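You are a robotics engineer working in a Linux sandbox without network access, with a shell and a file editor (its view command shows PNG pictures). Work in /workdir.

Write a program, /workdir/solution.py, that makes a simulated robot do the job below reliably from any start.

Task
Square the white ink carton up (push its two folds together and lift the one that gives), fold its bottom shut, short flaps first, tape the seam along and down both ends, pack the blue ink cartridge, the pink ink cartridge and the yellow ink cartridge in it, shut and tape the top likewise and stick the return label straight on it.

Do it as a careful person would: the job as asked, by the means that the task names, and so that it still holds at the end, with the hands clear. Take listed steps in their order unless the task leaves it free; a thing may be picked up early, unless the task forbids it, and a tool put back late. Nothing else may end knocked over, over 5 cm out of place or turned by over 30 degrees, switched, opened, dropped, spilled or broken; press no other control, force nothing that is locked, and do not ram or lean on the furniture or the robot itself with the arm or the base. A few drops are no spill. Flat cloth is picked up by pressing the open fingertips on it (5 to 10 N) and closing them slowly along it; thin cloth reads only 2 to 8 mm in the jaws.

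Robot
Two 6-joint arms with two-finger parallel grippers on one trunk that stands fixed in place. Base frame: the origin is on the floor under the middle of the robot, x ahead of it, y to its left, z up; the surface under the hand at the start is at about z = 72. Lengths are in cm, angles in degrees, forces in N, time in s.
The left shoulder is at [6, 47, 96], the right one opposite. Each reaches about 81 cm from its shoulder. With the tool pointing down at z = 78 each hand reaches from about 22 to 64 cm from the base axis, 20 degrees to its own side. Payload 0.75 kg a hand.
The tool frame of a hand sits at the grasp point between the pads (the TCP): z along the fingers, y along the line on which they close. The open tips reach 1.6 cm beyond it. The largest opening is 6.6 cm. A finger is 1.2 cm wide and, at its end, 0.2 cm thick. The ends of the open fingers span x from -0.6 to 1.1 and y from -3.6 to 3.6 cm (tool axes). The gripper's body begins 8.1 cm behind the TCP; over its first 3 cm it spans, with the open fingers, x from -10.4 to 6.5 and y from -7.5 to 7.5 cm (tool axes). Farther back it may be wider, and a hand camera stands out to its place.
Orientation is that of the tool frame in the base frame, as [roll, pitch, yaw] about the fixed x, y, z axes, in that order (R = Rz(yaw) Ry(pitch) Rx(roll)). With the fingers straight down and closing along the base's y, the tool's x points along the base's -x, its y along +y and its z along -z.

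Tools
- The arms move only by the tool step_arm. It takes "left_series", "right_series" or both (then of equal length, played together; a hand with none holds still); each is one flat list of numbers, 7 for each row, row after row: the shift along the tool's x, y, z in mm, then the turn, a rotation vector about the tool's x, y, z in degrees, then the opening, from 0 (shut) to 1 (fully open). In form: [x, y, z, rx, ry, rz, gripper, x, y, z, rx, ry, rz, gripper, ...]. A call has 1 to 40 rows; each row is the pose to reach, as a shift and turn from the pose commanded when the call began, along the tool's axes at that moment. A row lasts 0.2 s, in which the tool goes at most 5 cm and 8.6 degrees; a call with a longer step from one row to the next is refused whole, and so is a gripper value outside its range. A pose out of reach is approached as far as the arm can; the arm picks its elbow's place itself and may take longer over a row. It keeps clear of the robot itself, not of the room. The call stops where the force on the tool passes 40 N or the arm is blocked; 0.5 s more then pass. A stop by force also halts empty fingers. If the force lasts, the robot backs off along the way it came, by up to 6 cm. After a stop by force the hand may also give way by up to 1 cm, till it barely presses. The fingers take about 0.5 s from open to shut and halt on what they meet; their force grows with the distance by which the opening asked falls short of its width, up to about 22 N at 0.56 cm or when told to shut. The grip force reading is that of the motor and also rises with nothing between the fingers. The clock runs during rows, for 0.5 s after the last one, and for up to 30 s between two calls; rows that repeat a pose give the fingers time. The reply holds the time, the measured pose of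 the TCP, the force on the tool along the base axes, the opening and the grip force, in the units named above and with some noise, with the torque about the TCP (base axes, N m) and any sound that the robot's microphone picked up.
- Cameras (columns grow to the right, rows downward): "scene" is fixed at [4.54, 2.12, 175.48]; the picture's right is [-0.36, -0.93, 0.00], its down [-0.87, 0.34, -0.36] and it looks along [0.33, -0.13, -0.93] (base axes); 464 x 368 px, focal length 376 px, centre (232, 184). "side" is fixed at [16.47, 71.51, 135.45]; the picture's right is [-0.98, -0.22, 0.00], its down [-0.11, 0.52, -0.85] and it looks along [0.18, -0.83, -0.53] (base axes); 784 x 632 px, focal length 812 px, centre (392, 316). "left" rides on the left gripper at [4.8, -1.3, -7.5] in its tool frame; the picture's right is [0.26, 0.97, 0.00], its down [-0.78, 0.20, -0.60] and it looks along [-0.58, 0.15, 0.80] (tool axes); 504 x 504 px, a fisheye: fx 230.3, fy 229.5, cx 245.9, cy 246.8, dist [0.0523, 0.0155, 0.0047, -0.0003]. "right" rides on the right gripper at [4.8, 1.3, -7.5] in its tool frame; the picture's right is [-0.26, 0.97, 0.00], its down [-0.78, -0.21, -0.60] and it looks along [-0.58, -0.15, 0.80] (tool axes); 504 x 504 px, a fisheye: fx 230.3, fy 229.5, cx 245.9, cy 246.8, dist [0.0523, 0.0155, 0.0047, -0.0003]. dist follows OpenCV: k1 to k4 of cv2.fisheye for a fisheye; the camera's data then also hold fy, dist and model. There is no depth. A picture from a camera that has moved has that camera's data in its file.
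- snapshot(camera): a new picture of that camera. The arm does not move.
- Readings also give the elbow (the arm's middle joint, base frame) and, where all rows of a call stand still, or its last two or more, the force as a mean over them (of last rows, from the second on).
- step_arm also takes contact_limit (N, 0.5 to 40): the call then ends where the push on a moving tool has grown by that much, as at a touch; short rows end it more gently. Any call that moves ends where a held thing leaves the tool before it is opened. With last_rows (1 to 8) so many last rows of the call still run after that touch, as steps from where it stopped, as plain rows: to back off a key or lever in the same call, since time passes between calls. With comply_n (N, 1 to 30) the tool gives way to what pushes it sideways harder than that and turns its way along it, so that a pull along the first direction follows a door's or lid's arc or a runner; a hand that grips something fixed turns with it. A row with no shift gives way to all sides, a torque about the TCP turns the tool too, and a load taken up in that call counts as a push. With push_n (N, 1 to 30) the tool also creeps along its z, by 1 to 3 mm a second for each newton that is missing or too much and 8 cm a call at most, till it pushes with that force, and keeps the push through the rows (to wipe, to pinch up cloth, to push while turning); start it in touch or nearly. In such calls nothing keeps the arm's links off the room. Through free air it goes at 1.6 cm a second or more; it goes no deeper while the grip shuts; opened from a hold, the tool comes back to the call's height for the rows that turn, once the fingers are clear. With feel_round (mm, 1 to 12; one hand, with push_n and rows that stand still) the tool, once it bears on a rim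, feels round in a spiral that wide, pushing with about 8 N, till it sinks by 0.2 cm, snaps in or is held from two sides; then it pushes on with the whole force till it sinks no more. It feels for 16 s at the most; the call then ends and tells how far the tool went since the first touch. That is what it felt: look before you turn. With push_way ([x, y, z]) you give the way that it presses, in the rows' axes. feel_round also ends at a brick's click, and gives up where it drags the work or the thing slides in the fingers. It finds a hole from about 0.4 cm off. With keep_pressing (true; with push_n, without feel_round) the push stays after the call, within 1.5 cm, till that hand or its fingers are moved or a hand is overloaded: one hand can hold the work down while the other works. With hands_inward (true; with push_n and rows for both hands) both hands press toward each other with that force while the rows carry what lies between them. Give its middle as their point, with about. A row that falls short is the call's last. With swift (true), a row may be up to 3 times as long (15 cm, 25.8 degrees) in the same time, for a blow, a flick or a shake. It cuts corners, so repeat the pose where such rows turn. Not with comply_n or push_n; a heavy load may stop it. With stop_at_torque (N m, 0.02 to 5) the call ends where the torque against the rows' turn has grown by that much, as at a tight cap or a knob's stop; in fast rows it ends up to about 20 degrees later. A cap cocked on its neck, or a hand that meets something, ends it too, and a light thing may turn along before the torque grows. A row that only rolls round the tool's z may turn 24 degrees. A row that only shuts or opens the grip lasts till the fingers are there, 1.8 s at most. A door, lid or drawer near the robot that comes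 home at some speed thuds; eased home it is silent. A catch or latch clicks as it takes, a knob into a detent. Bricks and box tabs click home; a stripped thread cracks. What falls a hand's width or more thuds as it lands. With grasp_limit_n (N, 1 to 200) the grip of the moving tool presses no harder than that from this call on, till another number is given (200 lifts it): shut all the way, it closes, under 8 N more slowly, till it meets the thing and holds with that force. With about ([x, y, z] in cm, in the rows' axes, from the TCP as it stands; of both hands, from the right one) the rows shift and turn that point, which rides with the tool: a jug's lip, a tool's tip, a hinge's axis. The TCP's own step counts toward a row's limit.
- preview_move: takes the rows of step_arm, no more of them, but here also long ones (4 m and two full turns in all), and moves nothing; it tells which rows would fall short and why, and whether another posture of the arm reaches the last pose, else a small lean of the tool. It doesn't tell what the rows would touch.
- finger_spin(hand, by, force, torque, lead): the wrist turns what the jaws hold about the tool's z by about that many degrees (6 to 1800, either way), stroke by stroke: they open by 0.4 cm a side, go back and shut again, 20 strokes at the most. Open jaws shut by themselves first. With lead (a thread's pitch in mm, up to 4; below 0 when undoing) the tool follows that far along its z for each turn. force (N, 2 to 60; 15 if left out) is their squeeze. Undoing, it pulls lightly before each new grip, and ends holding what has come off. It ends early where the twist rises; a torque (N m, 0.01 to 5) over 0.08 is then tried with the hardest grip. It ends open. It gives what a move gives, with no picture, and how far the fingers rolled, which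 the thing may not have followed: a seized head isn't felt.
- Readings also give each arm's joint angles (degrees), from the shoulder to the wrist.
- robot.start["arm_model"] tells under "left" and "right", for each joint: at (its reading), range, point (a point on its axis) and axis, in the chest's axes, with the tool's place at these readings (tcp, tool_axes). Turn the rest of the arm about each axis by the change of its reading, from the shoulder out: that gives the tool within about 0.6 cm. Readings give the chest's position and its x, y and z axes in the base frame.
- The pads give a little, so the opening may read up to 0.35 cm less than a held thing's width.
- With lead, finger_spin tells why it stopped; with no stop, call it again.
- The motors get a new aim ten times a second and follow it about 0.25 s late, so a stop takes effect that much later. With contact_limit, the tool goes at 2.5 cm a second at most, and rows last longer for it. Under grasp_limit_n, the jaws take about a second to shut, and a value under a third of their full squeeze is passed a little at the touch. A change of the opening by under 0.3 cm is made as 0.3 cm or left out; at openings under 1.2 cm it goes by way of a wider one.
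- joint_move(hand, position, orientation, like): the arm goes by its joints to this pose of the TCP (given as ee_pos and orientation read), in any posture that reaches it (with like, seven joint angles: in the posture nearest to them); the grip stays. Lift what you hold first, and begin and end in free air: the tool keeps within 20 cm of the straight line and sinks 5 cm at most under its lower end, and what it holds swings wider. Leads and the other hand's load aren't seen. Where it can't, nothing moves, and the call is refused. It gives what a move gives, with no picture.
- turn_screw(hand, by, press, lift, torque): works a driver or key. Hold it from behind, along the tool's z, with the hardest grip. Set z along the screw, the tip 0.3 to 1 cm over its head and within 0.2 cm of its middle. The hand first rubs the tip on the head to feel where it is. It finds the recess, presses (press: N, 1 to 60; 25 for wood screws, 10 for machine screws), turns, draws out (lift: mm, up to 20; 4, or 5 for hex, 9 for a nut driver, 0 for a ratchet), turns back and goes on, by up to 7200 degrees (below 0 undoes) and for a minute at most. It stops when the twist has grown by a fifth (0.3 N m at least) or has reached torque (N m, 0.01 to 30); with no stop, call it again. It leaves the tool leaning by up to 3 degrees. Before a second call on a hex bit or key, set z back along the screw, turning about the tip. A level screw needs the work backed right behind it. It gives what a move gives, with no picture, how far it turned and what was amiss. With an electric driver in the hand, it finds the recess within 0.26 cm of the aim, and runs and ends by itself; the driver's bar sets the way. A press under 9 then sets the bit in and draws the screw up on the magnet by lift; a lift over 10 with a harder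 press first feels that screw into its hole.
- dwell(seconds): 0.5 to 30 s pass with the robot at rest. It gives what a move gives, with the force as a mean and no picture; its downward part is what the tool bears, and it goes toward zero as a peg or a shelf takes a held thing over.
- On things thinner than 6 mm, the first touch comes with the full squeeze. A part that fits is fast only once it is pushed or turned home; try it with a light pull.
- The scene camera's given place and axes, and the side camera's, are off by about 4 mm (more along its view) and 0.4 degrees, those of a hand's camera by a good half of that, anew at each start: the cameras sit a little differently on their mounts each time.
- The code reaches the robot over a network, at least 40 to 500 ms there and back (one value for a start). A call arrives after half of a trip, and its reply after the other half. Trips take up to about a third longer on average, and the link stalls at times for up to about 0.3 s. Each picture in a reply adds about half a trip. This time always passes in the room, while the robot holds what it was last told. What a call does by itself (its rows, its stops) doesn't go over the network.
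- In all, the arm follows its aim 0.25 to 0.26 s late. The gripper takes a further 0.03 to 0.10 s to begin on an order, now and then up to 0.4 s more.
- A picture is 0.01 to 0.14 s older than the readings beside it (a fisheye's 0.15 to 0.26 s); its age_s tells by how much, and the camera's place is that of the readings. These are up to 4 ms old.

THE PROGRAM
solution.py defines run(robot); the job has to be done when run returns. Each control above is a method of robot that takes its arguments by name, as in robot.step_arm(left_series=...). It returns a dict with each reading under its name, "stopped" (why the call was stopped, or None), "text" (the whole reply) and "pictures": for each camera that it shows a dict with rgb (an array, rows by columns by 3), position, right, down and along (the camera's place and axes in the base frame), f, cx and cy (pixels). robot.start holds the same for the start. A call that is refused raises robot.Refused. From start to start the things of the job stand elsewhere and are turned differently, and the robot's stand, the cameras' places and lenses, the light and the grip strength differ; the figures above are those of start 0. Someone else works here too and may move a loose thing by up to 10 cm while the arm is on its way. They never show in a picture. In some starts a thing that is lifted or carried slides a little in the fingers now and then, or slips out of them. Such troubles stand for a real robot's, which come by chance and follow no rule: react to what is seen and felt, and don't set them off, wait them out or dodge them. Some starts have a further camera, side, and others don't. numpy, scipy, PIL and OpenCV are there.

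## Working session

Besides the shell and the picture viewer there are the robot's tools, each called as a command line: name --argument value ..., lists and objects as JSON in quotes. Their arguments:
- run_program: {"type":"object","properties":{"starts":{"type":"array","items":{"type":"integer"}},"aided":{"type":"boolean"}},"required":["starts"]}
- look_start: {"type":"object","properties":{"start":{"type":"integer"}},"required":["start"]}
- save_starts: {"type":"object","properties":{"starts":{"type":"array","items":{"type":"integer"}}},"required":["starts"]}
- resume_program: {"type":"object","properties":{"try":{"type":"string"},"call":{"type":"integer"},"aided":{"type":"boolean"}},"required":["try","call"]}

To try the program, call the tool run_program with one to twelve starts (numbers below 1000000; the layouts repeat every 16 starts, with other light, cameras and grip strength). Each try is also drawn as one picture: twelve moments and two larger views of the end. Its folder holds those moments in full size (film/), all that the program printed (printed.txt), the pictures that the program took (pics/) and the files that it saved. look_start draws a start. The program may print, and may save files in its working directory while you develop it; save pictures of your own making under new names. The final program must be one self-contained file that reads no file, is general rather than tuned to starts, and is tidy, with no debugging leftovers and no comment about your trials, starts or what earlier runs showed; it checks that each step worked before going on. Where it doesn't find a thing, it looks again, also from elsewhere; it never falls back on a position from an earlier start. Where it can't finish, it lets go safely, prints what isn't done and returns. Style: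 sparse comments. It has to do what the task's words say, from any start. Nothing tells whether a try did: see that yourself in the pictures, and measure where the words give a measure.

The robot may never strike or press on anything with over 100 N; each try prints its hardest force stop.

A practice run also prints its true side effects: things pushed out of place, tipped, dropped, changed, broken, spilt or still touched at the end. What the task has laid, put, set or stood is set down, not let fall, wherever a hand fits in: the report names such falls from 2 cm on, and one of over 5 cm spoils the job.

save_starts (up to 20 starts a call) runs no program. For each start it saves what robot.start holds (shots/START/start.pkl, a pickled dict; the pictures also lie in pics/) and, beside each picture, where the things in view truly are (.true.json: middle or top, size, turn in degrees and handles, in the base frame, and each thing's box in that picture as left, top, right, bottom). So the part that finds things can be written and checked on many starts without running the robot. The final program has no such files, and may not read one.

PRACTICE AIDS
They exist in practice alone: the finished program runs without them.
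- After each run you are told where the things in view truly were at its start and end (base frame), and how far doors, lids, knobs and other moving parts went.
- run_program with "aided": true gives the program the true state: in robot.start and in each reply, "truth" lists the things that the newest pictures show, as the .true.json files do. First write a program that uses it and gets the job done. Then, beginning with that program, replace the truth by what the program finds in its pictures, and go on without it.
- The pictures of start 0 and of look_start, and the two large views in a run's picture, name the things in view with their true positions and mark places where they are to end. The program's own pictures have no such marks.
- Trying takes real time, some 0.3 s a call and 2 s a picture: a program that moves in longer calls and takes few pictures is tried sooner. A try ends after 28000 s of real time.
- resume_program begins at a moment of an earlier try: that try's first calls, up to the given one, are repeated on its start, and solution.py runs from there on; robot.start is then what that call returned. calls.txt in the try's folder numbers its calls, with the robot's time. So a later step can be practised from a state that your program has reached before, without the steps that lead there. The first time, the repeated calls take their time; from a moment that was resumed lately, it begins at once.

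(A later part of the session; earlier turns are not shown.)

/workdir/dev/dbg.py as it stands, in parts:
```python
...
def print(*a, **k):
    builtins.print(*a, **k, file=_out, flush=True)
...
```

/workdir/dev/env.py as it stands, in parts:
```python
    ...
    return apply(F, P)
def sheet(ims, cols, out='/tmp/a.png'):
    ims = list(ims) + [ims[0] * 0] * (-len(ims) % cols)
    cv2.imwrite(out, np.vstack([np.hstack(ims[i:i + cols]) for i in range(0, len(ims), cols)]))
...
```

run_program --starts '[100,101,102,103,104,105,106,107,108,109,110,111]'

```text
start 100: the program ran to its end; ended at 1430 s after 504 calls; force stops 0; side effects: none; picture: runs/093_start100/film.png
truly, at the start (base frame, cm): white ink carton middle [37.8, 0.0, 72.2], turned -90.0 degrees; blue ink cartridge middle [24.3, -34.0, 74.6], turned 3.0 degrees; white ink carton inside top [33.3, 0.0, 79.8], turned -90.0 degrees; pink ink cartridge middle [31.0, -34.0, 74.6], turned -2.0 degrees; yellow ink cartridge middle [44.3, -30.5, 74.6], turned 88.0 degrees; return label middle [45.3, 25.5, 79.5], turned -90.0 degrees; white ink carton left wall middle [37.8, 3.5, 72.8], turned to 2.0 degrees (shut 90.0, open 0.0); white ink carton left bottom flap middle [29.3, 3.5, 72.8], turned to 0.0 degrees (shut 90.0, open 0.0); white ink carton front bottom flap middle [28.9, 0.0, 72.2], turned to 0.0 degrees (shut 90.0, open 0.0); white ink carton left top flap middle [46.3, 3.5, 72.8], turned to 0.0 degrees (shut 90.0, open 0.0); white ink carton front top flap middle [46.7, 0.0, 72.2], turned to 0.0 degrees (shut 90.0, open 0.0); white ink carton back wall middle [37.8, -15.0, 73.1], turned to 178.0 degrees (shut 90.0, open 0.0); white ink carton back bottom flap middle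 [28.9, -15.0, 73.1], turned to 0.0 degrees (shut 90.0, open 0.0); blue tape gun middle [41.2, -47.3, 74.9], turned -2.0 degrees; white ink carton back top flap middle [46.7, -15.0, 73.1], turned to 0.0 degrees (shut 90.0, open 0.0); label feeder middle [47.9, 25.5, 75.7], turned -90.0 degrees
truly, at the end (base frame, cm): white ink carton middle [43.8, -4.0, 77.2], turned -42.0 degrees; blue ink cartridge middle [44.2, -13.7, 75.3], turned 135.0 degrees; white ink carton inside top [38.7, -9.7, 72.8], turned -42.0 degrees; pink ink cartridge middle [41.4, -10.1, 75.0], turned -39.0 degrees; yellow ink cartridge middle [37.6, -8.4, 75.1], turned 139.0 degrees; return label middle [40.9, -8.0, 82.5], turned -132.0 degrees; blue tape gun middle [42.8, -46.5, 74.9], turned 7.0 degrees
truly, parts that move: white ink carton left wall turns from 90 (shut) to 0 (open) degrees: 2 at the start, 2 to 135 on the way, 87.4 at the end; white ink carton left bottom flap turns from 90 (shut) to 0 (open) degrees: 0 at the start, 0 to 159.3 on the way, 89.7 at the end; white ink carton front bottom flap turns from 90 (shut) to 0 (open) degrees: 0 at the start, -2 to 90.3 on the way, 89.9 at the end; white ink carton left top flap turns from 90 (shut) to 0 (open) degrees: 0 at the start, -83.5 to 154.1 on the way, 92.3 at the end; white ink carton front top flap turns from 90 (shut) to 0 (open) degrees: 0 at the start, -68.2 to 90.4 on the way, 90.2 at the end; white ink carton back wall turns from 90 (shut) to 0 (open) degrees: 178 at the start, 45 to 178 on the way, 92.6 at the end; white ink carton back bottom flap turns from 90 (shut) to 0 (open) degrees: 0 at the start, -2.8 to 90.5 on the way, 89.9 at the end; white ink carton back top flap turns from 90 (shut) to 0 (open)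 degrees: 0 at the start, -66.8 to 90.3 on the way, 90.1 at the end

start 101: the program ran to its end; ended at 1337 s after 514 calls; force stops 0; side effects: none; picture: runs/093_start101/film.png
truly, at the start (base frame, cm): blue ink cartridge middle [24.3, -34.0, 74.6], turned 3.0 degrees; white ink carton inside top [33.3, 0.0, 79.8], turned -90.0 degrees; pink ink cartridge middle [31.0, -34.0, 74.6], turned -2.0 degrees; yellow ink cartridge middle [37.7, -34.0, 74.6], turned 2.0 degrees; return label middle [45.3, 25.5, 79.5], turned -90.0 degrees; white ink carton left wall middle [37.8, 3.5, 72.8], turned to 2.0 degrees (shut 90.0, open 0.0); white ink carton left bottom flap middle [29.3, 3.5, 72.8], turned to 0.0 degrees (shut 90.0, open 0.0); white ink carton front bottom flap middle [28.9, 0.0, 72.2], turned to 0.0 degrees (shut 90.0, open 0.0); white ink carton left top flap middle [46.3, 3.5, 72.8], turned to 0.0 degrees (shut 90.0, open 0.0); blue tape gun middle [41.2, -47.3, 74.9], turned -2.0 degrees; white ink carton right wall middle [37.8, -18.5, 72.4], turned to 2.0 degrees (shut 90.0, open 0.0); white ink carton front top flap middle [46.7, 0.0, 72.2], turned to 0.0 degrees (shut 90.0, open 0.0); white ink carton right bottom flap middle [29.3, -18.5, 72.4], turned to -0.0 degrees (shut 90.0, open 0.0); white ink carton back wall middle [37.8, -15.0, 73.1], turned to 178.0 degrees (shut 90.0, open 0.0); white ink carton right top flap middle [46.3, -18.5, 72.4], turned to -0.0 degrees (shut 90.0, open 0.0); white ink carton back bottom flap middle [28.9, -15.0, 73.1], turned to 0.0 degrees (shut 90.0, open 0.0)
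truly, at the end (base frame, cm): white ink carton middle [43.9, -4.1, 77.2], turned -40.0 degrees; blue ink cartridge middle [44.6, -14.5, 75.3], turned 136.0 degrees; white ink carton inside top [38.9, -10.0, 72.8], turned -40.0 degrees; pink ink cartridge middle [41.3, -10.7, 75.0], turned 142.0 degrees; yellow ink cartridge middle [38.8, -7.6, 75.0], turned -38.0 degrees; return label middle [41.2, -8.3, 82.5], turned -129.0 degrees; blue tape gun middle [41.8, -46.4, 74.9], turned 8.0 degrees
truly, parts that move: white ink carton left wall turns from 90 (shut) to 0 (open) degrees: 2 at the start, 2 to 132.9 on the way, 87.4 at the end; white ink carton left bottom flap turns from 90 (shut) to 0 (open) degrees: 0 at the start, 0 to 160.7 on the way, 93.5 at the end; white ink carton front bottom flap turns from 90 (shut) to 0 (open) degrees: 0 at the start, -2.1 to 90.5 on the way, 90 at the end; white ink carton left top flap turns from 90 (shut) to 0 (open) degrees: 0 at the start, -83.4 to 157.4 on the way, 94.8 at the end; white ink carton right wall turns from 90 (shut) to 0 (open) degrees: 2 at the start, 2 to 132.9 on the way, 87.4 at the end; white ink carton front top flap turns from 90 (shut) to 0 (open) degrees: 0 at the start, -74.3 to 90.4 on the way, 90.2 at the end; white ink carton right bottom flap turns from 90 (shut) to 0 (open) degrees: -0 at the start, -0.5 to 155.1 on the way, 89.7 at the end; white ink carton back wall turns from 90 (shut) to 0 (open) degrees: 178 at the start, 47.1 to 178 on the way, 92.6 at the end

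start 102: the program ran to its end; ended at 1353 s after 497 calls; force stops 0; side effects: none; picture: runs/093_start102/film.png
truly, at the start (base frame, cm): white ink carton middle [37.8, 0.0, 72.2], turned -90.0 degrees; blue ink cartridge middle [24.3, -34.0, 74.6], turned 3.0 degrees; white ink carton inside top [33.3, 0.0, 79.8], turned -90.0 degrees; pink ink cartridge middle [31.0, -34.0, 74.6], turned -2.0 degrees; yellow ink cartridge middle [38.6, -34.5, 74.6], turned 69.0 degrees; return label middle [45.3, 25.5, 79.5], turned -90.0 degrees; blue tape gun middle [41.2, -47.3, 74.9], turned -2.0 degrees; white ink carton left wall middle [37.8, 3.5, 72.8], turned to 2.0 degrees (shut 90.0, open 0.0); white ink carton left bottom flap middle [29.3, 3.5, 72.8], turned to 0.0 degrees (shut 90.0, open 0.0); white ink carton front bottom flap middle [28.9, 0.0, 72.2], turned to 0.0 degrees (shut 90.0, open 0.0); white ink carton left top flap middle [46.3, 3.5, 72.8], turned to 0.0 degrees (shut 90.0, open 0.0); white ink carton front top flap middle [46.7, 0.0, 72.2], turned to 0.0 degrees (shut 90.0, open 0.0); label feeder middle [47.9, 25.5, 75.7], turned -90.0 degrees; white ink carton right wall middle [37.8, -18.5, 72.4], turned to 2.0 degrees (shut 90.0, open 0.0); white ink carton right top flap middle [46.3, -18.5, 72.4], turned to -0.0 degrees (shut 90.0, open 0.0); white ink carton back wall middle [37.8, -15.0, 73.1], turned to 178.0 degrees (shut 90.0, open 0.0)
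truly, at the end (base frame, cm): white ink carton middle [43.4, -3.3, 77.2], turned -42.0 degrees; blue ink cartridge middle [44.2, -13.8, 75.3], turned 136.0 degrees; white ink carton inside top [38.3, -9.0, 72.8], turned -42.0 degrees; pink ink cartridge middle [37.4, -7.5, 75.1], turned 141.0 degrees; yellow ink cartridge middle [40.9, -10.3, 75.2], turned 139.0 degrees; return label middle [40.3, -7.5, 82.5], turned -133.0 degrees; blue tape gun middle [41.9, -46.6, 74.9], turned 8.0 degrees
truly, parts that move: white ink carton left wall turns from 90 (shut) to 0 (open) degrees: 2 at the start, 2 to 132.9 on the way, 87.4 at the end; white ink carton left bottom flap turns from 90 (shut) to 0 (open) degrees: 0 at the start, -0.2 to 161.6 on the way, 89.7 at the end; white ink carton front bottom flap turns from 90 (shut) to 0 (open) degrees: 0 at the start, -2.1 to 90.4 on the way, 90 at the end; white ink carton left top flap turns from 90 (shut) to 0 (open) degrees: 0 at the start, -84.5 to 160.3 on the way, 96.6 at the end; white ink carton front top flap turns from 90 (shut) to 0 (open) degrees: 0 at the start, -71.9 to 90.5 on the way, 90.2 at the end; white ink carton right wall turns from 90 (shut) to 0 (open) degrees: 2 at the start, 2 to 132.9 on the way, 87.4 at the end; white ink carton right top flap turns from 90 (shut) to 0 (open) degrees: -0 at the start, -85.2 to 99.9 on the way, 89.9 at the end; white ink carton back wall turns from 90 (shut) to 0 (open) degrees: 178 at the start, 47.1 to 178 on the way, 92.6 at the end

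start 103: the program ran to its end; ended at 1393 s after 536 calls; force stops 0; side effects: none; picture: runs/093_start103/film.png
truly, at the start (base frame, cm): white ink carton middle [43.9, -1.0, 72.2], turned -90.0 degrees; blue ink cartridge middle [34.8, -34.0, 74.6], turned -20.0 degrees; white ink carton inside top [39.5, -0.9, 79.8], turned -90.0 degrees; pink ink cartridge middle [46.1, -33.4, 74.6], turned 16.0 degrees; yellow ink cartridge middle [56.0, -33.6, 74.6], turned 62.0 degrees; return label middle [65.3, 24.1, 79.5], turned -57.0 degrees; white ink carton left bottom flap middle [35.5, 2.6, 72.8], turned to 0.0 degrees (shut 90.0, open 0.0); white ink carton front bottom flap middle [35.1, -0.9, 72.2], turned to 0.0 degrees (shut 90.0, open 0.0); white ink carton left wall middle [44.0, 2.5, 72.8], turned to 2.0 degrees (shut 90.0, open 0.0); blue tape gun middle [49.2, -51.0, 74.9], turned -15.0 degrees; white ink carton right wall middle [43.8, -19.5, 72.4], turned to 2.0 degrees (shut 90.0, open 0.0); white ink carton back wall middle [43.8, -16.0, 73.1], turned to 178.0 degrees (shut 90.0, open 0.0); white ink carton back top flap middle [52.7, -16.0, 73.1], turned to 0.0 degrees (shut 90.0, open 0.0); white ink carton right bottom flap middle [35.3, -19.4, 72.4], turned to -0.0 degrees (shut 90.0, open 0.0); white ink carton left top flap middle [52.5, 2.5, 72.8], turned to 0.0 degrees (shut 90.0, open 0.0); white ink carton back bottom flap middle [34.9, -15.9, 73.1], turned to 0.0 degrees (shut 90.0, open 0.0)
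truly, at the end (base frame, cm): white ink carton middle [44.0, -3.2, 77.2], turned -40.0 degrees; blue ink cartridge middle [44.4, -13.7, 75.3], turned -40.0 degrees; white ink carton inside top [39.0, -9.1, 72.8], turned -40.0 degrees; pink ink cartridge middle [40.4, -11.3, 75.0], turned 142.0 degrees; yellow ink cartridge middle [37.5, -8.5, 75.1], turned 143.0 degrees; return label middle [40.5, -7.3, 82.5], turned -130.0 degrees; blue tape gun middle [50.4, -52.1, 74.9], turned -23.0 degrees
truly, parts that move: white ink carton left bottom flap turns from 90 (shut) to 0 (open) degrees: 0 at the start, -0.7 to 160.2 on the way, 89.7 at the end; white ink carton front bottom flap turns from 90 (shut) to 0 (open) degrees: 0 at the start, -2 to 90.5 on the way, 90 at the end; white ink carton left wall turns from 90 (shut) to 0 (open) degrees: 2 at the start, 2 to 131 on the way, 87.4 at the end; white ink carton right wall turns from 90 (shut) to 0 (open) degrees: 2 at the start, 2 to 131 on the way, 87.4 at the end; white ink carton back wall turns from 90 (shut) to 0 (open) degrees: 178 at the start, 49 to 178 on the way, 92.6 at the end; white ink carton back top flap turns from 90 (shut) to 0 (open) degrees: 0 at the start, -64.5 to 90.3 on the way, 90.1 at the end; white ink carton right bottom flap turns from 90 (shut) to 0 (open) degrees: -0 at the start, -0.7 to 152.1 on the way, 89.7 at the end; white ink carton left top flap turns from 90 (shut) to 0 (open) degrees: 0 at the start, -83 to 156.7 on the way, 94 at the end

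start 104: the program ran to its end; ended at 1840 s after 628 calls; force stops 0; side effects: none; picture: runs/093_start104/film.png
truly, at the start (base frame, cm): white ink carton middle [49.0, 1.9, 72.2], turned -111.0 degrees; blue ink cartridge middle [35.5, -33.0, 74.6], turned 2.0 degrees; white ink carton inside top [44.8, 3.5, 79.8], turned -111.0 degrees; pink ink cartridge middle [43.1, -36.2, 74.6], turned -5.0 degrees; yellow ink cartridge middle [58.0, -30.7, 74.6], turned -140.0 degrees; return label middle [66.9, 25.2, 79.5], turned -93.0 degrees; white ink carton back wall middle [43.5, -12.0, 73.1], turned to 178.0 degrees (shut 90.0, open 0.0); white ink carton back bottom flap middle [35.3, -8.8, 73.1], turned to 0.0 degrees (shut 90.0, open 0.0); white ink carton back top flap middle [51.8, -15.3, 73.1], turned to 0.0 degrees (shut 90.0, open 0.0); white ink carton front bottom flap middle [40.7, 5.2, 72.2], turned to 0.0 degrees (shut 90.0, open 0.0); white ink carton left bottom flap middle [42.4, 8.3, 72.8], turned to 0.0 degrees (shut 90.0, open 0.0); white ink carton left wall middle [50.3, 5.2, 72.8], turned to 2.0 degrees (shut 90.0, open 0.0); blue tape gun middle [50.2, -51.5, 74.9], turned 11.0 degrees; white ink carton front top flap middle [57.3, -1.3, 72.2], turned to 0.0 degrees (shut 90.0, open 0.0); white ink carton left top flap middle [58.2, 2.1, 72.8], turned to 0.0 degrees (shut 90.0, open 0.0)
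truly, at the end (base frame, cm): white ink carton middle [43.8, -2.8, 77.2], turned -39.0 degrees; blue ink cartridge middle [44.9, -12.9, 75.3], turned -40.0 degrees; white ink carton inside top [39.0, -8.8, 72.8], turned -39.0 degrees; pink ink cartridge middle [41.5, -9.1, 75.0], turned -36.0 degrees; yellow ink cartridge middle [38.0, -7.3, 75.1], turned -36.0 degrees; return label middle [40.6, -6.5, 82.5], turned -129.0 degrees; blue tape gun middle [51.1, -51.9, 74.9], turned 11.0 degrees
truly, parts that move: white ink carton back wall turns from 90 (shut) to 0 (open) degrees: 178 at the start, 48.3 to 178 on the way, 92.5 at the end; white ink carton back bottom flap turns from 90 (shut) to 0 (open) degrees: 0 at the start, -1.8 to 90.4 on the way, 90 at the end; white ink carton back top flap turns from 90 (shut) to 0 (open) degrees: 0 at the start, -67.2 to 90.3 on the way, 90.1 at the end; white ink carton front bottom flap turns from 90 (shut) to 0 (open) degrees: 0 at the start, -2 to 90.5 on the way, 90 at the end; white ink carton left bottom flap turns from 90 (shut) to 0 (open) degrees: 0 at the start, -0.1 to 162.4 on the way, 89.7 at the end; white ink carton left wall turns from 90 (shut) to 0 (open) degrees: 2 at the start, 2 to 131.7 on the way, 87.5 at the end; white ink carton front top flap turns from 90 (shut) to 0 (open) degrees: 0 at the start, -69.6 to 90.4 on the way, 90.2 at the end; white ink carton left top flap turns from 90 (shut) to 0 (open) degrees: 0 at the start, -86.1 to 157.7 on the way, 95.1 at the end
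Trying again, since the carton has moved.
Trying again, since the tape does not run.

start 105: the program ran to its end; ended at 1461 s after 554 calls; force stops 0; side effects: none; picture: runs/093_start105/film.png
truly, at the start (base frame, cm): white ink carton middle [46.0, 0.5, 72.2], turned -110.0 degrees; blue ink cartridge middle [36.4, -32.3, 74.6], turned 18.0 degrees; white ink carton inside top [41.8, 2.0, 79.8], turned -110.0 degrees; pink ink cartridge middle [63.5, -29.2, 74.6], turned -27.0 degrees; yellow ink cartridge middle [44.2, -31.6, 74.6], turned 2.0 degrees; return label middle [59.1, 26.6, 79.5], turned -58.0 degrees; white ink carton back wall middle [41.0, -13.6, 73.1], turned to 178.0 degrees (shut 90.0, open 0.0); white ink carton back bottom flap middle [32.6, -10.6, 73.1], turned to 0.0 degrees (shut 90.0, open 0.0); white ink carton back top flap middle [49.3, -16.6, 73.1], turned to 0.0 degrees (shut 90.0, open 0.0); white ink carton left bottom flap middle [39.2, 6.7, 72.8], turned to 0.0 degrees (shut 90.0, open 0.0); white ink carton front bottom flap middle [37.7, 3.5, 72.2], turned to 0.0 degrees (shut 90.0, open 0.0); white ink carton left wall middle [47.2, 3.8, 72.8], turned to 2.0 degrees (shut 90.0, open 0.0); white ink carton front top flap middle [54.4, -2.5, 72.2], turned to 0.0 degrees (shut 90.0, open 0.0); white ink carton left top flap middle [55.2, 1.0, 72.8], turned to 0.0 degrees (shut 90.0, open 0.0); blue tape gun middle [62.7, -45.0, 74.9], turned -3.0 degrees
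truly, at the end (base frame, cm): white ink carton middle [44.4, -4.0, 77.2], turned -41.0 degrees; blue ink cartridge middle [44.8, -14.1, 75.3], turned -41.0 degrees; white ink carton inside top [39.3, -9.8, 72.8], turned -41.0 degrees; pink ink cartridge middle [41.5, -10.8, 75.0], turned -39.0 degrees; yellow ink cartridge middle [38.1, -8.5, 75.1], turned 142.0 degrees; return label middle [40.8, -8.1, 82.5], turned -133.0 degrees
truly, parts that move: white ink carton back wall turns from 90 (shut) to 0 (open) degrees: 178 at the start, 47.5 to 178 on the way, 92.6 at the end; white ink carton back bottom flap turns from 90 (shut) to 0 (open) degrees: 0 at the start, -2.1 to 90.4 on the way, 90 at the end; white ink carton back top flap turns from 90 (shut) to 0 (open) degrees: 0 at the start, -61.5 to 90.3 on the way, 90.1 at the end; white ink carton left bottom flap turns from 90 (shut) to 0 (open) degrees: 0 at the start, -0.4 to 159.6 on the way, 89.7 at the end; white ink carton front bottom flap turns from 90 (shut) to 0 (open) degrees: 0 at the start, -2.1 to 90.5 on the way, 90 at the end; white ink carton left wall turns from 90 (shut) to 0 (open) degrees: 2 at the start, 2 to 132.5 on the way, 87.4 at the end; white ink carton front top flap turns from 90 (shut) to 0 (open) degrees: 0 at the start, -72.9 to 90.4 on the way, 90.2 at the end; white ink carton left top flap turns from 90 (shut) to 0 (open) degrees: 0 at the start, -82.7 to 158 on the way, 94.7 at the end
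Trying again, since the tape does not run.

start 106: the program ran to its end; ended at 688 s after 260 calls; force stops 4, the hardest at 40 N; side effects: none; picture: runs/093_start106/film.png
truly, at the start (base frame, cm): blue ink cartridge middle [33.6, -36.6, 74.6], turned 2.0 degrees; white ink carton inside top [35.8, 8.3, 79.8], turned -84.0 degrees; pink ink cartridge middle [57.6, -37.4, 74.6], turned -176.0 degrees; yellow ink cartridge middle [42.9, -32.7, 74.6], turned -174.0 degrees; return label middle [57.2, 30.0, 79.5], turned -119.0 degrees; white ink carton left bottom flap middle [31.4, 11.3, 72.8], turned to 0.0 degrees (shut 90.0, open 0.0); white ink carton left wall middle [39.8, 12.3, 72.8], turned to 2.0 degrees (shut 90.0, open 0.0); white ink carton front bottom flap middle [31.4, 7.8, 72.2], turned to 0.0 degrees (shut 90.0, open 0.0); white ink carton back bottom flap middle [33.0, -7.1, 73.1], turned to 0.0 degrees (shut 90.0, open 0.0); white ink carton left top flap middle [48.3, 13.2, 72.8], turned to 0.0 degrees (shut 90.0, open 0.0); white ink carton back wall middle [41.9, -6.1, 73.1], turned to 178.0 degrees (shut 90.0, open 0.0); white ink carton front top flap middle [49.0, 9.8, 72.2], turned to 0.0 degrees (shut 90.0, open 0.0); white ink carton back top flap middle [50.7, -5.1, 73.1], turned to 0.0 degrees (shut 90.0, open 0.0); label feeder middle [59.5, 28.7, 75.7], turned -119.0 degrees
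truly, at the end (base frame, cm): white ink carton middle [38.1, -4.6, 84.6], turned -85.0 degrees; blue ink cartridge middle [33.6, -36.6, 74.6], turned 2.0 degrees; white ink carton inside top [45.8, -3.9, 89.1], turned -85.0 degrees; pink ink cartridge middle [57.6, -37.4, 74.6], turned -176.0 degrees; yellow ink cartridge middle [42.9, -32.7, 74.6], turned -174.0 degrees; return label middle [57.2, 30.0, 79.5], turned -119.0 degrees; white ink carton right bottom flap middle [44.0, -21.4, 93.1], turned to -0.1 degrees (shut 90.0, open 0.0); white ink carton right wall middle [44.0, -21.4, 84.6], turned to 34.9 degrees (shut 90.0, open 0.0); white ink carton back bottom flap middle [48.1, -16.1, 93.5], turned to 0.8 degrees (shut 90.0, open 0.0)
truly, parts that move: white ink carton left bottom flap turns from 90 (shut) to 0 (open) degrees: 0 at the start, -0.7 to 0 on the way, -0.7 at the end; white ink carton left wall turns from 90 (shut) to 0 (open) degrees: 2 at the start, 2 to 95 on the way, 34.9 at the end; white ink carton front bottom flap turns from 90 (shut) to 0 (open) degrees: 0 at the start, -2.6 to 1.5 on the way, 0.8 at the end; white ink carton back bottom flap turns from 90 (shut) to 0 (open) degrees: 0 at the start, -1.9 to 1.2 on the way, 0.8 at the end; white ink carton left top flap turns from 90 (shut) to 0 (open) degrees: 0 at the start, -3.5 to 0 on the way, -1.2 at the end; white ink carton back wall turns from 90 (shut) to 0 (open) degrees: 178 at the start, 85 to 178 on the way, 145.1 at the end; white ink carton front top flap turns from 90 (shut) to 0 (open) degrees: 0 at the start, -1.6 to 2.8 on the way, -1 at the end; white ink carton back top flap turns from 90 (shut) to 0 (open) degrees: 0 at the start, -0.1 to 4 on the way, 1.1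 at the end
Stopped, since it does not work out. Not done: square the carton up; fold its bottom shut; tape its bottom; turn it over; pack the cartridges; fold its top shut; tape its top; stick the label on.

start 107: the program ran to its end; ended at 1530 s after 531 calls; force stops 0; side effects: none; picture: runs/093_start107/film.png
truly, at the start (base frame, cm): white ink carton middle [47.8, 0.0, 72.2], turned -90.0 degrees; blue ink cartridge middle [34.3, -34.0, 74.6], turned 3.0 degrees; white ink carton inside top [43.3, 0.0, 79.8], turned -90.0 degrees; pink ink cartridge middle [56.4, -33.7, 74.6], turned -82.0 degrees; yellow ink cartridge middle [47.7, -34.0, 74.6], turned 2.0 degrees; return label middle [55.3, 25.5, 79.5], turned -90.0 degrees; white ink carton left bottom flap middle [39.3, 3.5, 72.8], turned to 0.0 degrees (shut 90.0, open 0.0); white ink carton front bottom flap middle [38.9, 0.0, 72.2], turned to 0.0 degrees (shut 90.0, open 0.0); white ink carton back bottom flap middle [38.9, -15.0, 73.1], turned to 0.0 degrees (shut 90.0, open 0.0); white ink carton back wall middle [47.8, -15.0, 73.1], turned to 178.0 degrees (shut 90.0, open 0.0); blue tape gun middle [51.2, -47.3, 74.9], turned -2.0 degrees; white ink carton left wall middle [47.8, 3.5, 72.8], turned to 2.0 degrees (shut 90.0, open 0.0); white ink carton back top flap middle [56.7, -15.0, 73.1], turned to 0.0 degrees (shut 90.0, open 0.0); white ink carton left top flap middle [56.3, 3.5, 72.8], turned to 0.0 degrees (shut 90.0, open 0.0); white ink carton front top flap middle [56.7, 0.0, 72.2], turned to 0.0 degrees (shut 90.0, open 0.0)
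truly, at the end (base frame, cm): white ink carton middle [44.1, -4.2, 77.2], turned -41.0 degrees; blue ink cartridge middle [45.1, -14.0, 75.3], turned -38.0 degrees; white ink carton inside top [39.1, -10.0, 72.8], turned -41.0 degrees; pink ink cartridge middle [41.2, -11.1, 75.0], turned -39.0 degrees; yellow ink cartridge middle [38.4, -8.0, 75.1], turned -39.0 degrees; return label middle [40.9, -8.1, 82.6], turned -132.0 degrees; blue tape gun middle [52.3, -46.4, 74.9], turned 7.0 degrees
truly, parts that move: white ink carton left bottom flap turns from 90 (shut) to 0 (open) degrees: 0 at the start, -0.9 to 162.4 on the way, 89.7 at the end; white ink carton front bottom flap turns from 90 (shut) to 0 (open) degrees: 0 at the start, -2.3 to 90.5 on the way, 90 at the end; white ink carton back bottom flap turns from 90 (shut) to 0 (open) degrees: 0 at the start, -1.9 to 90.5 on the way, 90 at the end; white ink carton back wall turns from 90 (shut) to 0 (open) degrees: 178 at the start, 47 to 178 on the way, 92.5 at the end; white ink carton left wall turns from 90 (shut) to 0 (open) degrees: 2 at the start, 2 to 133 on the way, 87.5 at the end; white ink carton back top flap turns from 90 (shut) to 0 (open) degrees: 0 at the start, -62.5 to 90.3 on the way, 90.1 at the end; white ink carton left top flap turns from 90 (shut) to 0 (open) degrees: 0 at the start, -84.3 to 159.3 on the way, 96 at the end; white ink carton front top flap turns from 90 (shut) to 0 (open) degrees: 0 at the start, -72.7 to 90.5 on the way, 90.2 at the end
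Trying again, since the yellow cartridge is not in the hand.

start 108: the program ran to its end; ended at 1392 s after 515 calls; force stops 0; side effects: none; picture: runs/093_start108/film.png
truly, at the start (base frame, cm): white ink carton middle [37.8, 0.0, 72.2], turned -90.0 degrees; blue ink cartridge middle [24.3, -34.0, 74.6], turned 3.0 degrees; white ink carton inside top [33.3, 0.0, 79.8], turned -90.0 degrees; pink ink cartridge middle [31.0, -34.0, 74.6], turned -2.0 degrees; yellow ink cartridge middle [46.9, -36.2, 74.6], turned 78.0 degrees; return label middle [45.3, 25.5, 79.5], turned -90.0 degrees; white ink carton left bottom flap middle [29.3, 3.5, 72.8], turned to 0.0 degrees (shut 90.0, open 0.0); white ink carton back bottom flap middle [28.9, -15.0, 73.1], turned to 0.0 degrees (shut 90.0, open 0.0); white ink carton front bottom flap middle [28.9, 0.0, 72.2], turned to 0.0 degrees (shut 90.0, open 0.0); blue tape gun middle [41.2, -47.3, 74.9], turned -2.0 degrees; white ink carton back wall middle [37.8, -15.0, 73.1], turned to 178.0 degrees (shut 90.0, open 0.0); white ink carton left wall middle [37.8, 3.5, 72.8], turned to 2.0 degrees (shut 90.0, open 0.0); white ink carton back top flap middle [46.7, -15.0, 73.1], turned to 0.0 degrees (shut 90.0, open 0.0); white ink carton left top flap middle [46.3, 3.5, 72.8], turned to 0.0 degrees (shut 90.0, open 0.0); white ink carton front top flap middle [46.7, 0.0, 72.2], turned to 0.0 degrees (shut 90.0, open 0.0); label feeder middle [47.9, 25.5, 75.7], turned -90.0 degrees
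truly, at the end (base frame, cm): white ink carton middle [43.7, -3.9, 77.2], turned -40.0 degrees; blue ink cartridge middle [44.4, -14.2, 75.3], turned 143.0 degrees; white ink carton inside top [38.8, -9.8, 72.8], turned -40.0 degrees; pink ink cartridge middle [40.6, -11.2, 75.0], turned 142.0 degrees; yellow ink cartridge middle [36.9, -9.6, 75.1], turned 142.0 degrees; return label middle [40.9, -8.3, 82.5], turned -131.0 degrees; blue tape gun middle [41.8, -46.5, 74.9], turned 8.0 degrees
truly, parts that move: white ink carton left bottom flap turns from 90 (shut) to 0 (open) degrees: 0 at the start, -0.5 to 160.9 on the way, 89.7 at the end; white ink carton back bottom flap turns from 90 (shut) to 0 (open) degrees: 0 at the start, -1.9 to 90.4 on the way, 90 at the end; white ink carton front bottom flap turns from 90 (shut) to 0 (open) degrees: 0 at the start, -2 to 90.5 on the way, 90 at the end; white ink carton back wall turns from 90 (shut) to 0 (open) degrees: 178 at the start, 47.9 to 178 on the way, 92.5 at the end; white ink carton left wall turns from 90 (shut) to 0 (open) degrees: 2 at the start, 2 to 132.1 on the way, 87.5 at the end; white ink carton back top flap turns from 90 (shut) to 0 (open) degrees: 0 at the start, -62.3 to 90.3 on the way, 90.1 at the end; white ink carton left top flap turns from 90 (shut) to 0 (open) degrees: 0 at the start, -84.7 to 158.9 on the way, 95.4 at the end; white ink carton front top flap turns from 90 (shut) to 0 (open) degrees: 0 at the start, -73.2 to 90.4 on the way, 90.2 at the end
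Trying again, since the pink cartridge is not in the hand.
Trying again, since the gun is not in the hand.

start 109: the program ran to its end; ended at 1549 s after 593 calls; force stops 0; side effects: none; picture: runs/093_start109/film.png
truly, at the start (base frame, cm): blue ink cartridge middle [24.3, -34.0, 74.6], turned 3.0 degrees; white ink carton inside top [33.3, 0.0, 79.8], turned -90.0 degrees; pink ink cartridge middle [35.9, -33.0, 74.6], turned 26.0 degrees; yellow ink cartridge middle [46.0, -34.8, 74.6], turned -58.0 degrees; return label middle [45.3, 25.5, 79.5], turned -90.0 degrees; white ink carton right wall middle [37.8, -18.5, 72.4], turned to 2.0 degrees (shut 90.0, open 0.0); white ink carton right bottom flap middle [29.3, -18.5, 72.4], turned to -0.0 degrees (shut 90.0, open 0.0); white ink carton back wall middle [37.8, -15.0, 73.1], turned to 178.0 degrees (shut 90.0, open 0.0); white ink carton right top flap middle [46.3, -18.5, 72.4], turned to -0.0 degrees (shut 90.0, open 0.0); white ink carton left wall middle [37.8, 3.5, 72.8], turned to 2.0 degrees (shut 90.0, open 0.0); blue tape gun middle [41.2, -47.3, 74.9], turned -2.0 degrees; white ink carton back bottom flap middle [28.9, -15.0, 73.1], turned to 0.0 degrees (shut 90.0, open 0.0); white ink carton left bottom flap middle [29.3, 3.5, 72.8], turned to 0.0 degrees (shut 90.0, open 0.0); white ink carton back top flap middle [46.7, -15.0, 73.1], turned to 0.0 degrees (shut 90.0, open 0.0); white ink carton front bottom flap middle [28.9, 0.0, 72.2], turned to 0.0 degrees (shut 90.0, open 0.0); white ink carton left top flap middle [46.3, 3.5, 72.8], turned to 0.0 degrees (shut 90.0, open 0.0)
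truly, at the end (base frame, cm): white ink carton middle [43.7, -4.0, 77.2], turned -39.0 degrees; blue ink cartridge middle [44.5, -14.4, 75.3], turned 140.0 degrees; white ink carton inside top [38.8, -9.9, 72.8], turned -39.0 degrees; pink ink cartridge middle [41.4, -11.0, 75.2], turned -36.0 degrees; yellow ink cartridge middle [38.1, -8.4, 75.0], turned -37.0 degrees; return label middle [41.2, -8.1, 82.5], turned -128.0 degrees; blue tape gun middle [41.6, -46.3, 74.9], turned 7.0 degrees
truly, parts that move: white ink carton right wall turns from 90 (shut) to 0 (open) degrees: 2 at the start, 2 to 130.2 on the way, 87.4 at the end; white ink carton right bottom flap turns from 90 (shut) to 0 (open) degrees: -0 at the start, -1 to 151.6 on the way, 89.7 at the end; white ink carton back wall turns from 90 (shut) to 0 (open) degrees: 178 at the start, 49.8 to 178 on the way, 92.6 at the end; white ink carton right top flap turns from 90 (shut) to 0 (open) degrees: -0 at the start, -82.5 to 99.2 on the way, 89.9 at the end; white ink carton left wall turns from 90 (shut) to 0 (open) degrees: 2 at the start, 2 to 130.2 on the way, 87.4 at the end; white ink carton back bottom flap turns from 90 (shut) to 0 (open) degrees: 0 at the start, -1.6 to 90.4 on the way, 90 at the end; white ink carton left bottom flap turns from 90 (shut) to 0 (open) degrees: 0 at the start, -0.5 to 160.4 on the way, 92.8 at the end; white ink carton back top flap turns from 90 (shut) to 0 (open) degrees: 0 at the start, -67.2 to 90.3 on the way, 90.1 at the end
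Trying again, since the tape does not run.

start 110: the program ran to its end; ended at 1094 s after 384 calls; force stops 0; side effects: none; picture: runs/093_start110/film.png
truly, at the start (base frame, cm): white ink carton middle [46.3, 4.8, 72.2], turned -93.0 degrees; blue ink cartridge middle [24.3, -34.0, 74.6], turned 3.0 degrees; white ink carton inside top [41.8, 5.0, 79.8], turned -93.0 degrees; pink ink cartridge middle [31.0, -34.0, 74.6], turned -2.0 degrees; yellow ink cartridge middle [40.7, -32.0, 74.6], turned 86.0 degrees; return label middle [45.3, 25.5, 79.5], turned -90.0 degrees; white ink carton left bottom flap middle [38.0, 8.8, 72.8], turned to 0.0 degrees (shut 90.0, open 0.0); white ink carton left wall middle [46.5, 8.3, 72.8], turned to 2.0 degrees (shut 90.0, open 0.0); white ink carton front bottom flap middle [37.4, 5.3, 72.2], turned to 0.0 degrees (shut 90.0, open 0.0); label feeder middle [47.9, 25.5, 75.7], turned -90.0 degrees; white ink carton left top flap middle [54.9, 7.8, 72.8], turned to 0.0 degrees (shut 90.0, open 0.0); white ink carton back wall middle [45.4, -10.2, 73.1], turned to 178.0 degrees (shut 90.0, open 0.0); white ink carton right bottom flap middle [36.7, -13.2, 72.4], turned to -0.0 degrees (shut 90.0, open 0.0); white ink carton front top flap middle [55.1, 4.2, 72.2], turned to 0.0 degrees (shut 90.0, open 0.0); white ink carton back bottom flap middle [36.5, -9.7, 73.1], turned to 0.0 degrees (shut 90.0, open 0.0); white ink carton back top flap middle [54.3, -10.7, 73.1], turned to 0.0 degrees (shut 90.0, open 0.0)
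truly, at the end (base frame, cm): white ink carton middle [44.6, 0.1, 77.2], turned -53.0 degrees; blue ink cartridge middle [21.8, -25.0, 74.6], turned 3.0 degrees; white ink carton inside top [38.4, -4.5, 72.8], turned -53.0 degrees; pink ink cartridge middle [31.0, -34.0, 74.6], turned -2.0 degrees; yellow ink cartridge middle [40.7, -32.0, 74.6], turned 86.0 degrees; return label middle [45.3, 25.5, 79.5], turned -90.0 degrees; blue tape gun middle [42.7, -47.0, 74.9], turned 8.0 degrees
truly, parts that move: white ink carton left bottom flap turns from 90 (shut) to 0 (open) degrees: 0 at the start, -0.7 to 162.4 on the way, 94.3 at the end; white ink carton left wall turns from 90 (shut) to 0 (open) degrees: 2 at the start, 2 to 132.2 on the way, 87.4 at the end; white ink carton front bottom flap turns from 90 (shut) to 0 (open) degrees: 0 at the start, -2.1 to 90.5 on the way, 90.2 at the end; white ink carton left top flap turns from 90 (shut) to 0 (open) degrees: 0 at the start, -82.8 to 0 on the way, -47.8 at the end; white ink carton back wall turns from 90 (shut) to 0 (open) degrees: 178 at the start, 47.8 to 178 on the way, 92.6 at the end; white ink carton right bottom flap turns from 90 (shut) to 0 (open) degrees: -0 at the start, -1 to 151.8 on the way, 89.9 at the end; white ink carton front top flap turns from 90 (shut) to 0 (open) degrees: 0 at the start, -68.8 to 1.4 on the way, -38.8 at the end; white ink carton back bottom flap turns from 90 (shut) to 0 (open) degrees: 0 at the start, -1.9 to 90.4 on the way, 90.2 at the end
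Trying again, since the blue cartridge is not in the hand.
Trying again, since a finger has met something.
Trying again, since a finger has met something.
Trying again, since a finger has met something.
Trying again, since a finger has met something.
Trying again, since a finger has met something.
Trying again, since a finger has met something.
Trying again, since a finger has met something.
Trying again, since a finger has met something.
Trying again, since a finger has met something.
Trying again, since a finger has met something.
Trying again, since an arm did not get where it should.
Stopped, since it does not work out. Not done: pack the cartridges; fold its top shut; tape its top; stick the label on.

start 111: the program ran to its end; ended at 1638 s after 624 calls; force stops 0; side effects: none; picture: runs/093_start111/film.png
truly, at the start (base frame, cm): white ink carton middle [44.3, -1.5, 72.2], turned -71.0 degrees; blue ink cartridge middle [38.2, -34.1, 74.6], turned 23.0 degrees; white ink carton inside top [40.1, -2.9, 79.8], turned -71.0 degrees; pink ink cartridge middle [48.0, -35.5, 74.6], turned 1.0 degrees; yellow ink cartridge middle [56.5, -33.1, 74.6], turned -7.0 degrees; return label middle [49.8, 27.1, 79.5], turned -56.0 degrees; white ink carton left wall middle [43.2, 1.8, 72.8], turned to 2.0 degrees (shut 90.0, open 0.0); white ink carton left bottom flap middle [35.1, -0.9, 72.8], turned to 0.0 degrees (shut 90.0, open 0.0); white ink carton left top flap middle [51.2, 4.5, 72.8], turned to 0.0 degrees (shut 90.0, open 0.0); white ink carton front bottom flap middle [35.9, -4.4, 72.2], turned to 0.0 degrees (shut 90.0, open 0.0); white ink carton front top flap middle [52.7, 1.3, 72.2], turned to 0.0 degrees (shut 90.0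, open 0.0); label feeder middle [51.9, 28.5, 75.7], turned -56.0 degrees; white ink carton back bottom flap middle [40.7, -18.6, 73.1], turned to 0.0 degrees (shut 90.0, open 0.0); white ink carton back wall middle [49.1, -15.7, 73.1], turned to 178.0 degrees (shut 90.0, open 0.0); white ink carton back top flap middle [57.5, -12.9, 73.1], turned to 0.0 degrees (shut 90.0, open 0.0); carton leaflet middle [78.5, -9.9, 85.3], turned -83.0 degrees
truly, at the end (base frame, cm): white ink carton middle [34.0, -15.8, 77.2], turned 139.0 degrees; blue ink cartridge middle [45.0, -14.2, 75.3], turned -45.0 degrees; white ink carton inside top [39.0, -10.1, 72.8], turned 139.0 degrees; pink ink cartridge middle [40.8, -10.5, 75.0], turned -39.0 degrees; yellow ink cartridge middle [37.5, -7.6, 75.1], turned -39.0 degrees; return label middle [40.8, -7.9, 82.6], turned -132.0 degrees
truly, parts that move: white ink carton left wall turns from 90 (shut) to 0 (open) degrees: 2 at the start, 2 to 133.3 on the way, 87.4 at the end; white ink carton left bottom flap turns from 90 (shut) to 0 (open) degrees: 0 at the start, -0.8 to 151.9 on the way, 89.7 at the end; white ink carton left top flap turns from 90 (shut) to 0 (open) degrees: 0 at the start, -86 to 101.5 on the way, 89.9 at the end; white ink carton front bottom flap turns from 90 (shut) to 0 (open) degrees: 0 at the start, 0 to 90.4 on the way, 90 at the end; white ink carton front top flap turns from 90 (shut) to 0 (open) degrees: 0 at the start, -69.5 to 90.3 on the way, 90.1 at the end; white ink carton back bottom flap turns from 90 (shut) to 0 (open) degrees: 0 at the start, -2.2 to 90.5 on the way, 90 at the end; white ink carton back wall turns from 90 (shut) to 0 (open) degrees: 178 at the start, 46.7 to 178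 on the way, 92.6 at the end; white ink carton back top flap turns from 90 (shut) to 0 (open) degrees: 0 at the start, -70.4 to 90.6 on the way, 90.2 at the end
Trying again, since the carton has moved.
Trying again, since the tape does not run.
Trying again, since the yellow cartridge is not in the hand.
```

```bash
cd /workdir; ls runs/093_start106 runs/093_start106/film; ls runs/093_start106/pics | grep png | tr '\n' ' '; echo; awk '{printf "%s:%s:%s ", $1, $2, substr($4,1,4)} END {print ""}' runs/093_start106/calls.txt | cut -c1-4200
```

```text
runs/093_start106:
calls.txt
film
film.png
pics
printed.txt
solution.py

runs/093_start106/film:
00_0s.png
01_54s.png
02_89s.png
03_139s.png
04_193s.png
05_251s.png
06_352s.png
07_428s.png
08_496s.png
09_552s.png
10_608s.png
11_688s.png
000_left.png 000_right.png 000_scene.png 000_side.png 002_scene.png 004_left.png 006_right.png 008_left.png 009_right.png 012_left.png 013_right.png 015_left.png 016_right.png 019_left.png 020_right.png 023_left.png 024_right.png 026_left.png 027_right.png 030_left.png 031_right.png 034_scene.png 037_scene.png 040_scene.png 049_scene.png 052_scene.png 069_scene.png 072_scene.png 084_scene.png 089_scene.png 105_scene.png 110_scene.png 125_scene.png 129_scene.png 146_scene.png 150_scene.png 165_scene.png 169_scene.png 183_scene.png 187_scene.png 201_scene.png 205_scene.png 220_scene.png 224_scene.png 238_scene.png 242_scene.png 256_scene.png 260_scene.png 273_scene.png 277_scene.png 
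1:3.7:step 2:3.9:snap 3:8.8:step 4:9.1:snap 5:9.4:snap 6:12.6:step 7:12.9:snap 8:13.2:snap 9:16.9:step 10:17.2:snap 11:17.6:snap 12:20.1:step 13:20.3:snap 14:20.7:snap 15:24.1:step 16:24.4:snap 17:24.8:snap 18:30.1:step 19:30.3:snap 20:30.7:snap 21:33.4:step 22:33.6:snap 23:34.0:snap 24:38.5:step 25:38.7:snap 26:39.1:snap 27:53.4:step 28:53.7:snap 29:59.6:step 30:59.8:snap 31:71.4:step 32:71.7:snap 33:75.0:step 34:76.5:step 35:81.1:step 36:82.4:step 37:84.2:step 38:89.2:step 39:89.4:snap 40:98.6:step 41:98.9:snap 42:102.5:step 43:105.0:step 44:107.2:step 45:109.7:step 46:112.1:step 47:115.5:step 48:124.2:step 49:125.4:step 50:130.3:step 51:132.7:step 52:138.3:step 53:139.2:join 54:139.5:snap 55:149.5:step 56:149.7:snap 57:153.9:step 58:158.1:step 59:161.8:step 60:167.0:step 61:170.0:step 62:172.3:step 63:173.9:step 64:179.1:step 65:179.3:snap 66:187.8:step 67:189.3:join 68:192.7:step 69:192.9:snap 70:196.5:step 71:198.8:step 72:199.9:step 73:202.1:step 74:204.6:step 75:207.3:step 76:209.6:step 77:211.2:step 78:213.2:step 79:215.8:step 80:217.4:join 81:222.3:step 82:223.3:join 83:223.6:snap 84:232.0:step 85:233.6:join 86:237.3:step 87:237.5:snap 88:241.1:step 89:243.6:step 90:246.1:step 91:248.7:step 92:251.1:step 93:259.9:step 94:261.0:step 95:262.5:step 96:264.5:step 97:267.3:step 98:268.8:join 99:273.5:step 100:273.8:snap 101:282.6:step 102:284.1:join 103:287.4:step 104:287.7:snap 105:291.4:step 106:293.3:step 107:294.2:step 108:295.6:step 109:297.8:step 110:300.4:step 111:303.1:step 112:305.5:step 113:307.0:step 114:309.0:step 115:311.6:step 116:313.2:join 117:318.1:step 118:319.1:join 119:319.3:snap 120:328.1:step 121:329.6:join 122:332.9:step 123:333.2:snap 124:336.8:step 125:338.6:step 126:340.4:step 127:342.9:step 128:345.1:step 129:347.9:step 130:350.5:step 131:351.9:step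 132:353.9:step 133:356.5:step 134:358.1:join 135:363.0:step 136:364.0:join 137:364.2:snap 138:373.1:step 139:374.6:join 140:378.4:step 141:378.6:snap 142:382.1:step 143:383.7:step 144:386.1:step 145:388.8:step 146:391.7:step 147:400.4:step 148:401.6:step 149:403.1:step 150:405.1:step 151:407.7:step 152:409.3:join 153:414.2:step 154:414.5:snap 155:423.2:step 156:424.7:join 157:428.0:step 158:428.3:snap 159:432.0:step 160:433.9:step 161:436.2:step 162:438.1:step 163:440.8:step 164:444.1:step 165:445.7:step 166:447.6:step 167:450.2:step 168:451.8:join 169:456.8:step 170:457.7:join 171:457.9:snap 172:466.2:step 173:467.7:join 174:471.0:step 175:471.3:snap 176:474.8:step 177:476.8:step 178:478.0:step 179:480.4:step 180:483.1:step 181:485.9:step 182:490.4:step 183:491.9:step 184:493.9:step 185:496.5:step 186:498.1:join 187:503.0:step 188:504.0:join 189:504.2:snap 190:511.9:step 191:513.5:join 192:517.1:step 193:517.3:snap 194:520.8:step 195:522.6:step 196:525.0:step 197:527.2:step 198:529.5:step 199:538.3:step 200:539.5:step 201:540.8:step 202:542.8:step 203:545.6:step 204:547.1:join 205:551.9:step 206:552.1:snap 207:560.1:step 208:561.6:join 209:565.0:step 210:565.2:snap 211:568.8:step 212:570.8:step 213:572.0:step 214:574.2:step 215:576.2:step 216:578.9:step 217:580.6:step 218:582.2:step 219:584.1:step 220:586.7:step 221:588.3:join 222:593.2:step 223:594.2:join 224:594.5:snap 225:603.0:step 226:604.5:join 227:608.1:step 228:608.3:snap 229:611.8:step 230:613.4:step 231:615.8:step 232:618.5:step 233:621.3:step 234:623.9:step 235:625.4:step 236:627.4:step 237:630.0:step 238:631.5:join 239:636.5:step 240:637.5:join 241:637.7:snap 242:645.9:step 243:647.4:join 244:651.0:step 245:651.2:snap 246:654.6:step 247:657.0:step 248:658.2:step 249:660.6:step 250:662.8:step 251:665.6:step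 252:670.7:step 253:672.3:step 254:674.2:step 255:676.0:step 256:677.5:step 257:679.9:step 258:681.3:join 259:686.5:step 260:687.5:join 
```

View /workdir/runs/093_start106/film.png

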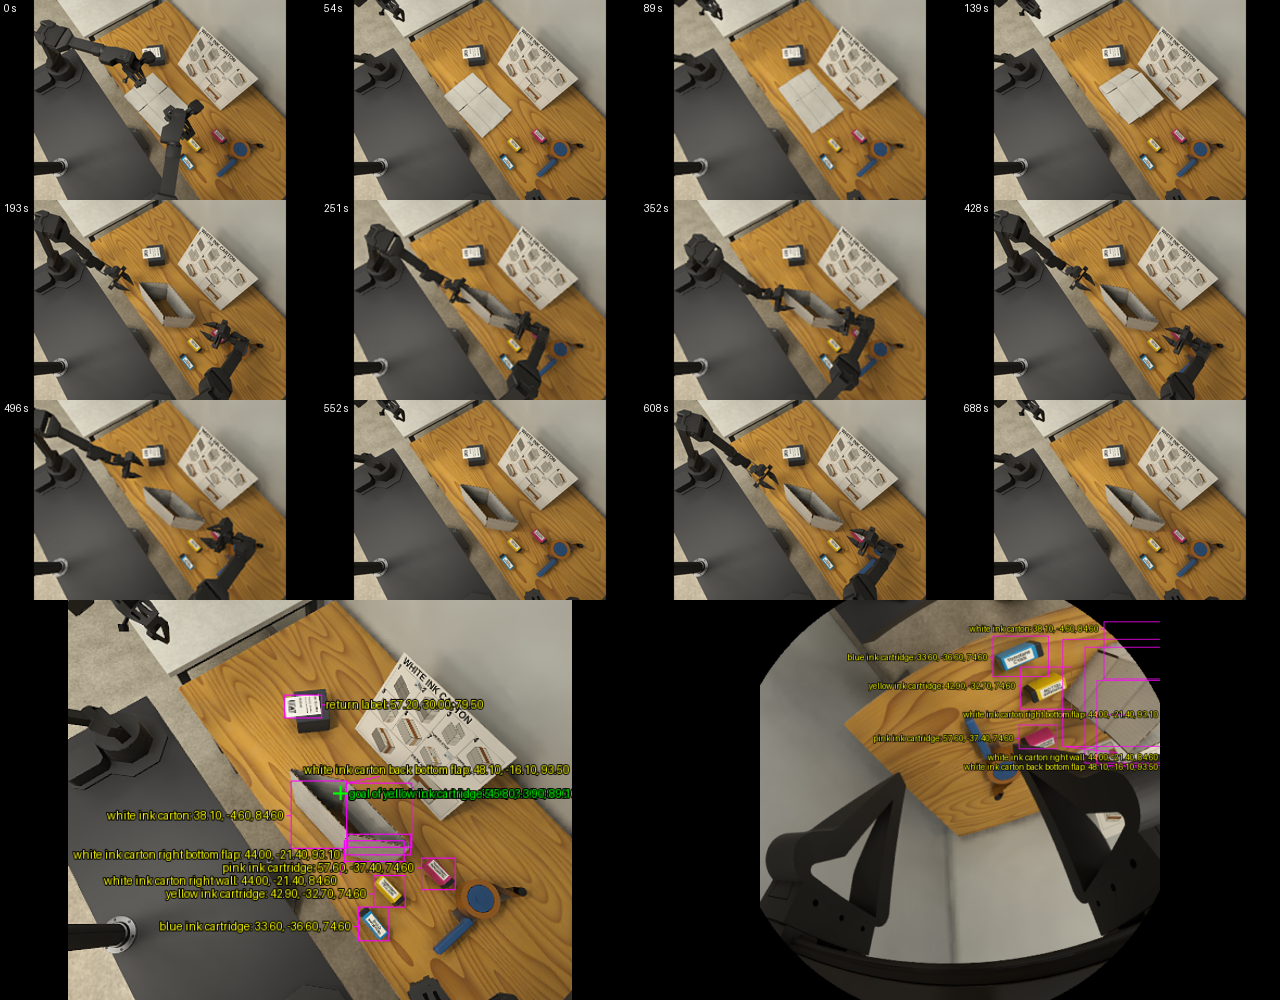

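```bash
cd /workdir; python3 - <<'EOF'
import cv2, numpy as np
R='runs/093_start106/'
fs=['pics/069_scene.png','pics/072_scene.png','pics/084_scene.png','pics/089_scene.png','pics/105_scene.png','pics/110_scene.png','film/05_251s.png','film/06_352s.png','pics/125_scene.png']
ims=[]
for f in fs:
    im=cv2.imread(R+f); print(f, im.shape)
    s=im.shape[1]/464
    im=cv2.resize(im[int(90*s):int(290*s), int(120*s):int(370*s)],(500,400),interpolation=cv2.INTER_CUBIC); cv2.putText(im,f,(5,20),0,0.6,(0,0,255),2); ims.append(im)
cv2.imwrite('/tmp/a.png',np.vstack([np.hstack(ims[i:i+3]) for i in (0,3,6)]))
EOF
cat runs/093_start106/pics/069_scene.json | cut -c1-600; cat runs/093_start106/pics/004_left.json | tr -d '\n ' | cut -c1-700
```

```text
pics/069_scene.png (368, 464, 3)
pics/072_scene.png (368, 464, 3)
pics/084_scene.png (368, 464, 3)
pics/089_scene.png (368, 464, 3)
pics/105_scene.png (368, 464, 3)
pics/110_scene.png (368, 464, 3)
film/05_251s.png (400, 640, 3)
film/06_352s.png (400, 640, 3)
pics/125_scene.png (368, 464, 3)
{"position": [21.72, -27.45, 177.22], "right": [0.806, -0.5919, 0.0], "down": [-0.5586, -0.7605, -0.3311], "along": [0.196, 0.2668, -0.9436], "f": 320.8, "cx": 232.0, "cy": 184.0, "age_s": 0.023}
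{"position":[32.96,55.21,102.21],"right":[0.9587,0.2033,0.199],"down":[0.0398,-0.7884,0.6139],"along":[0.2817,-0.5806,-0.7639],"f":230.3,"cx":245.9,"cy":246.8,"fy":229.5,"dist":[0.0523,0.0155,0.0047,-0.0003],"model":"fisheye","age_s":0.215}
```

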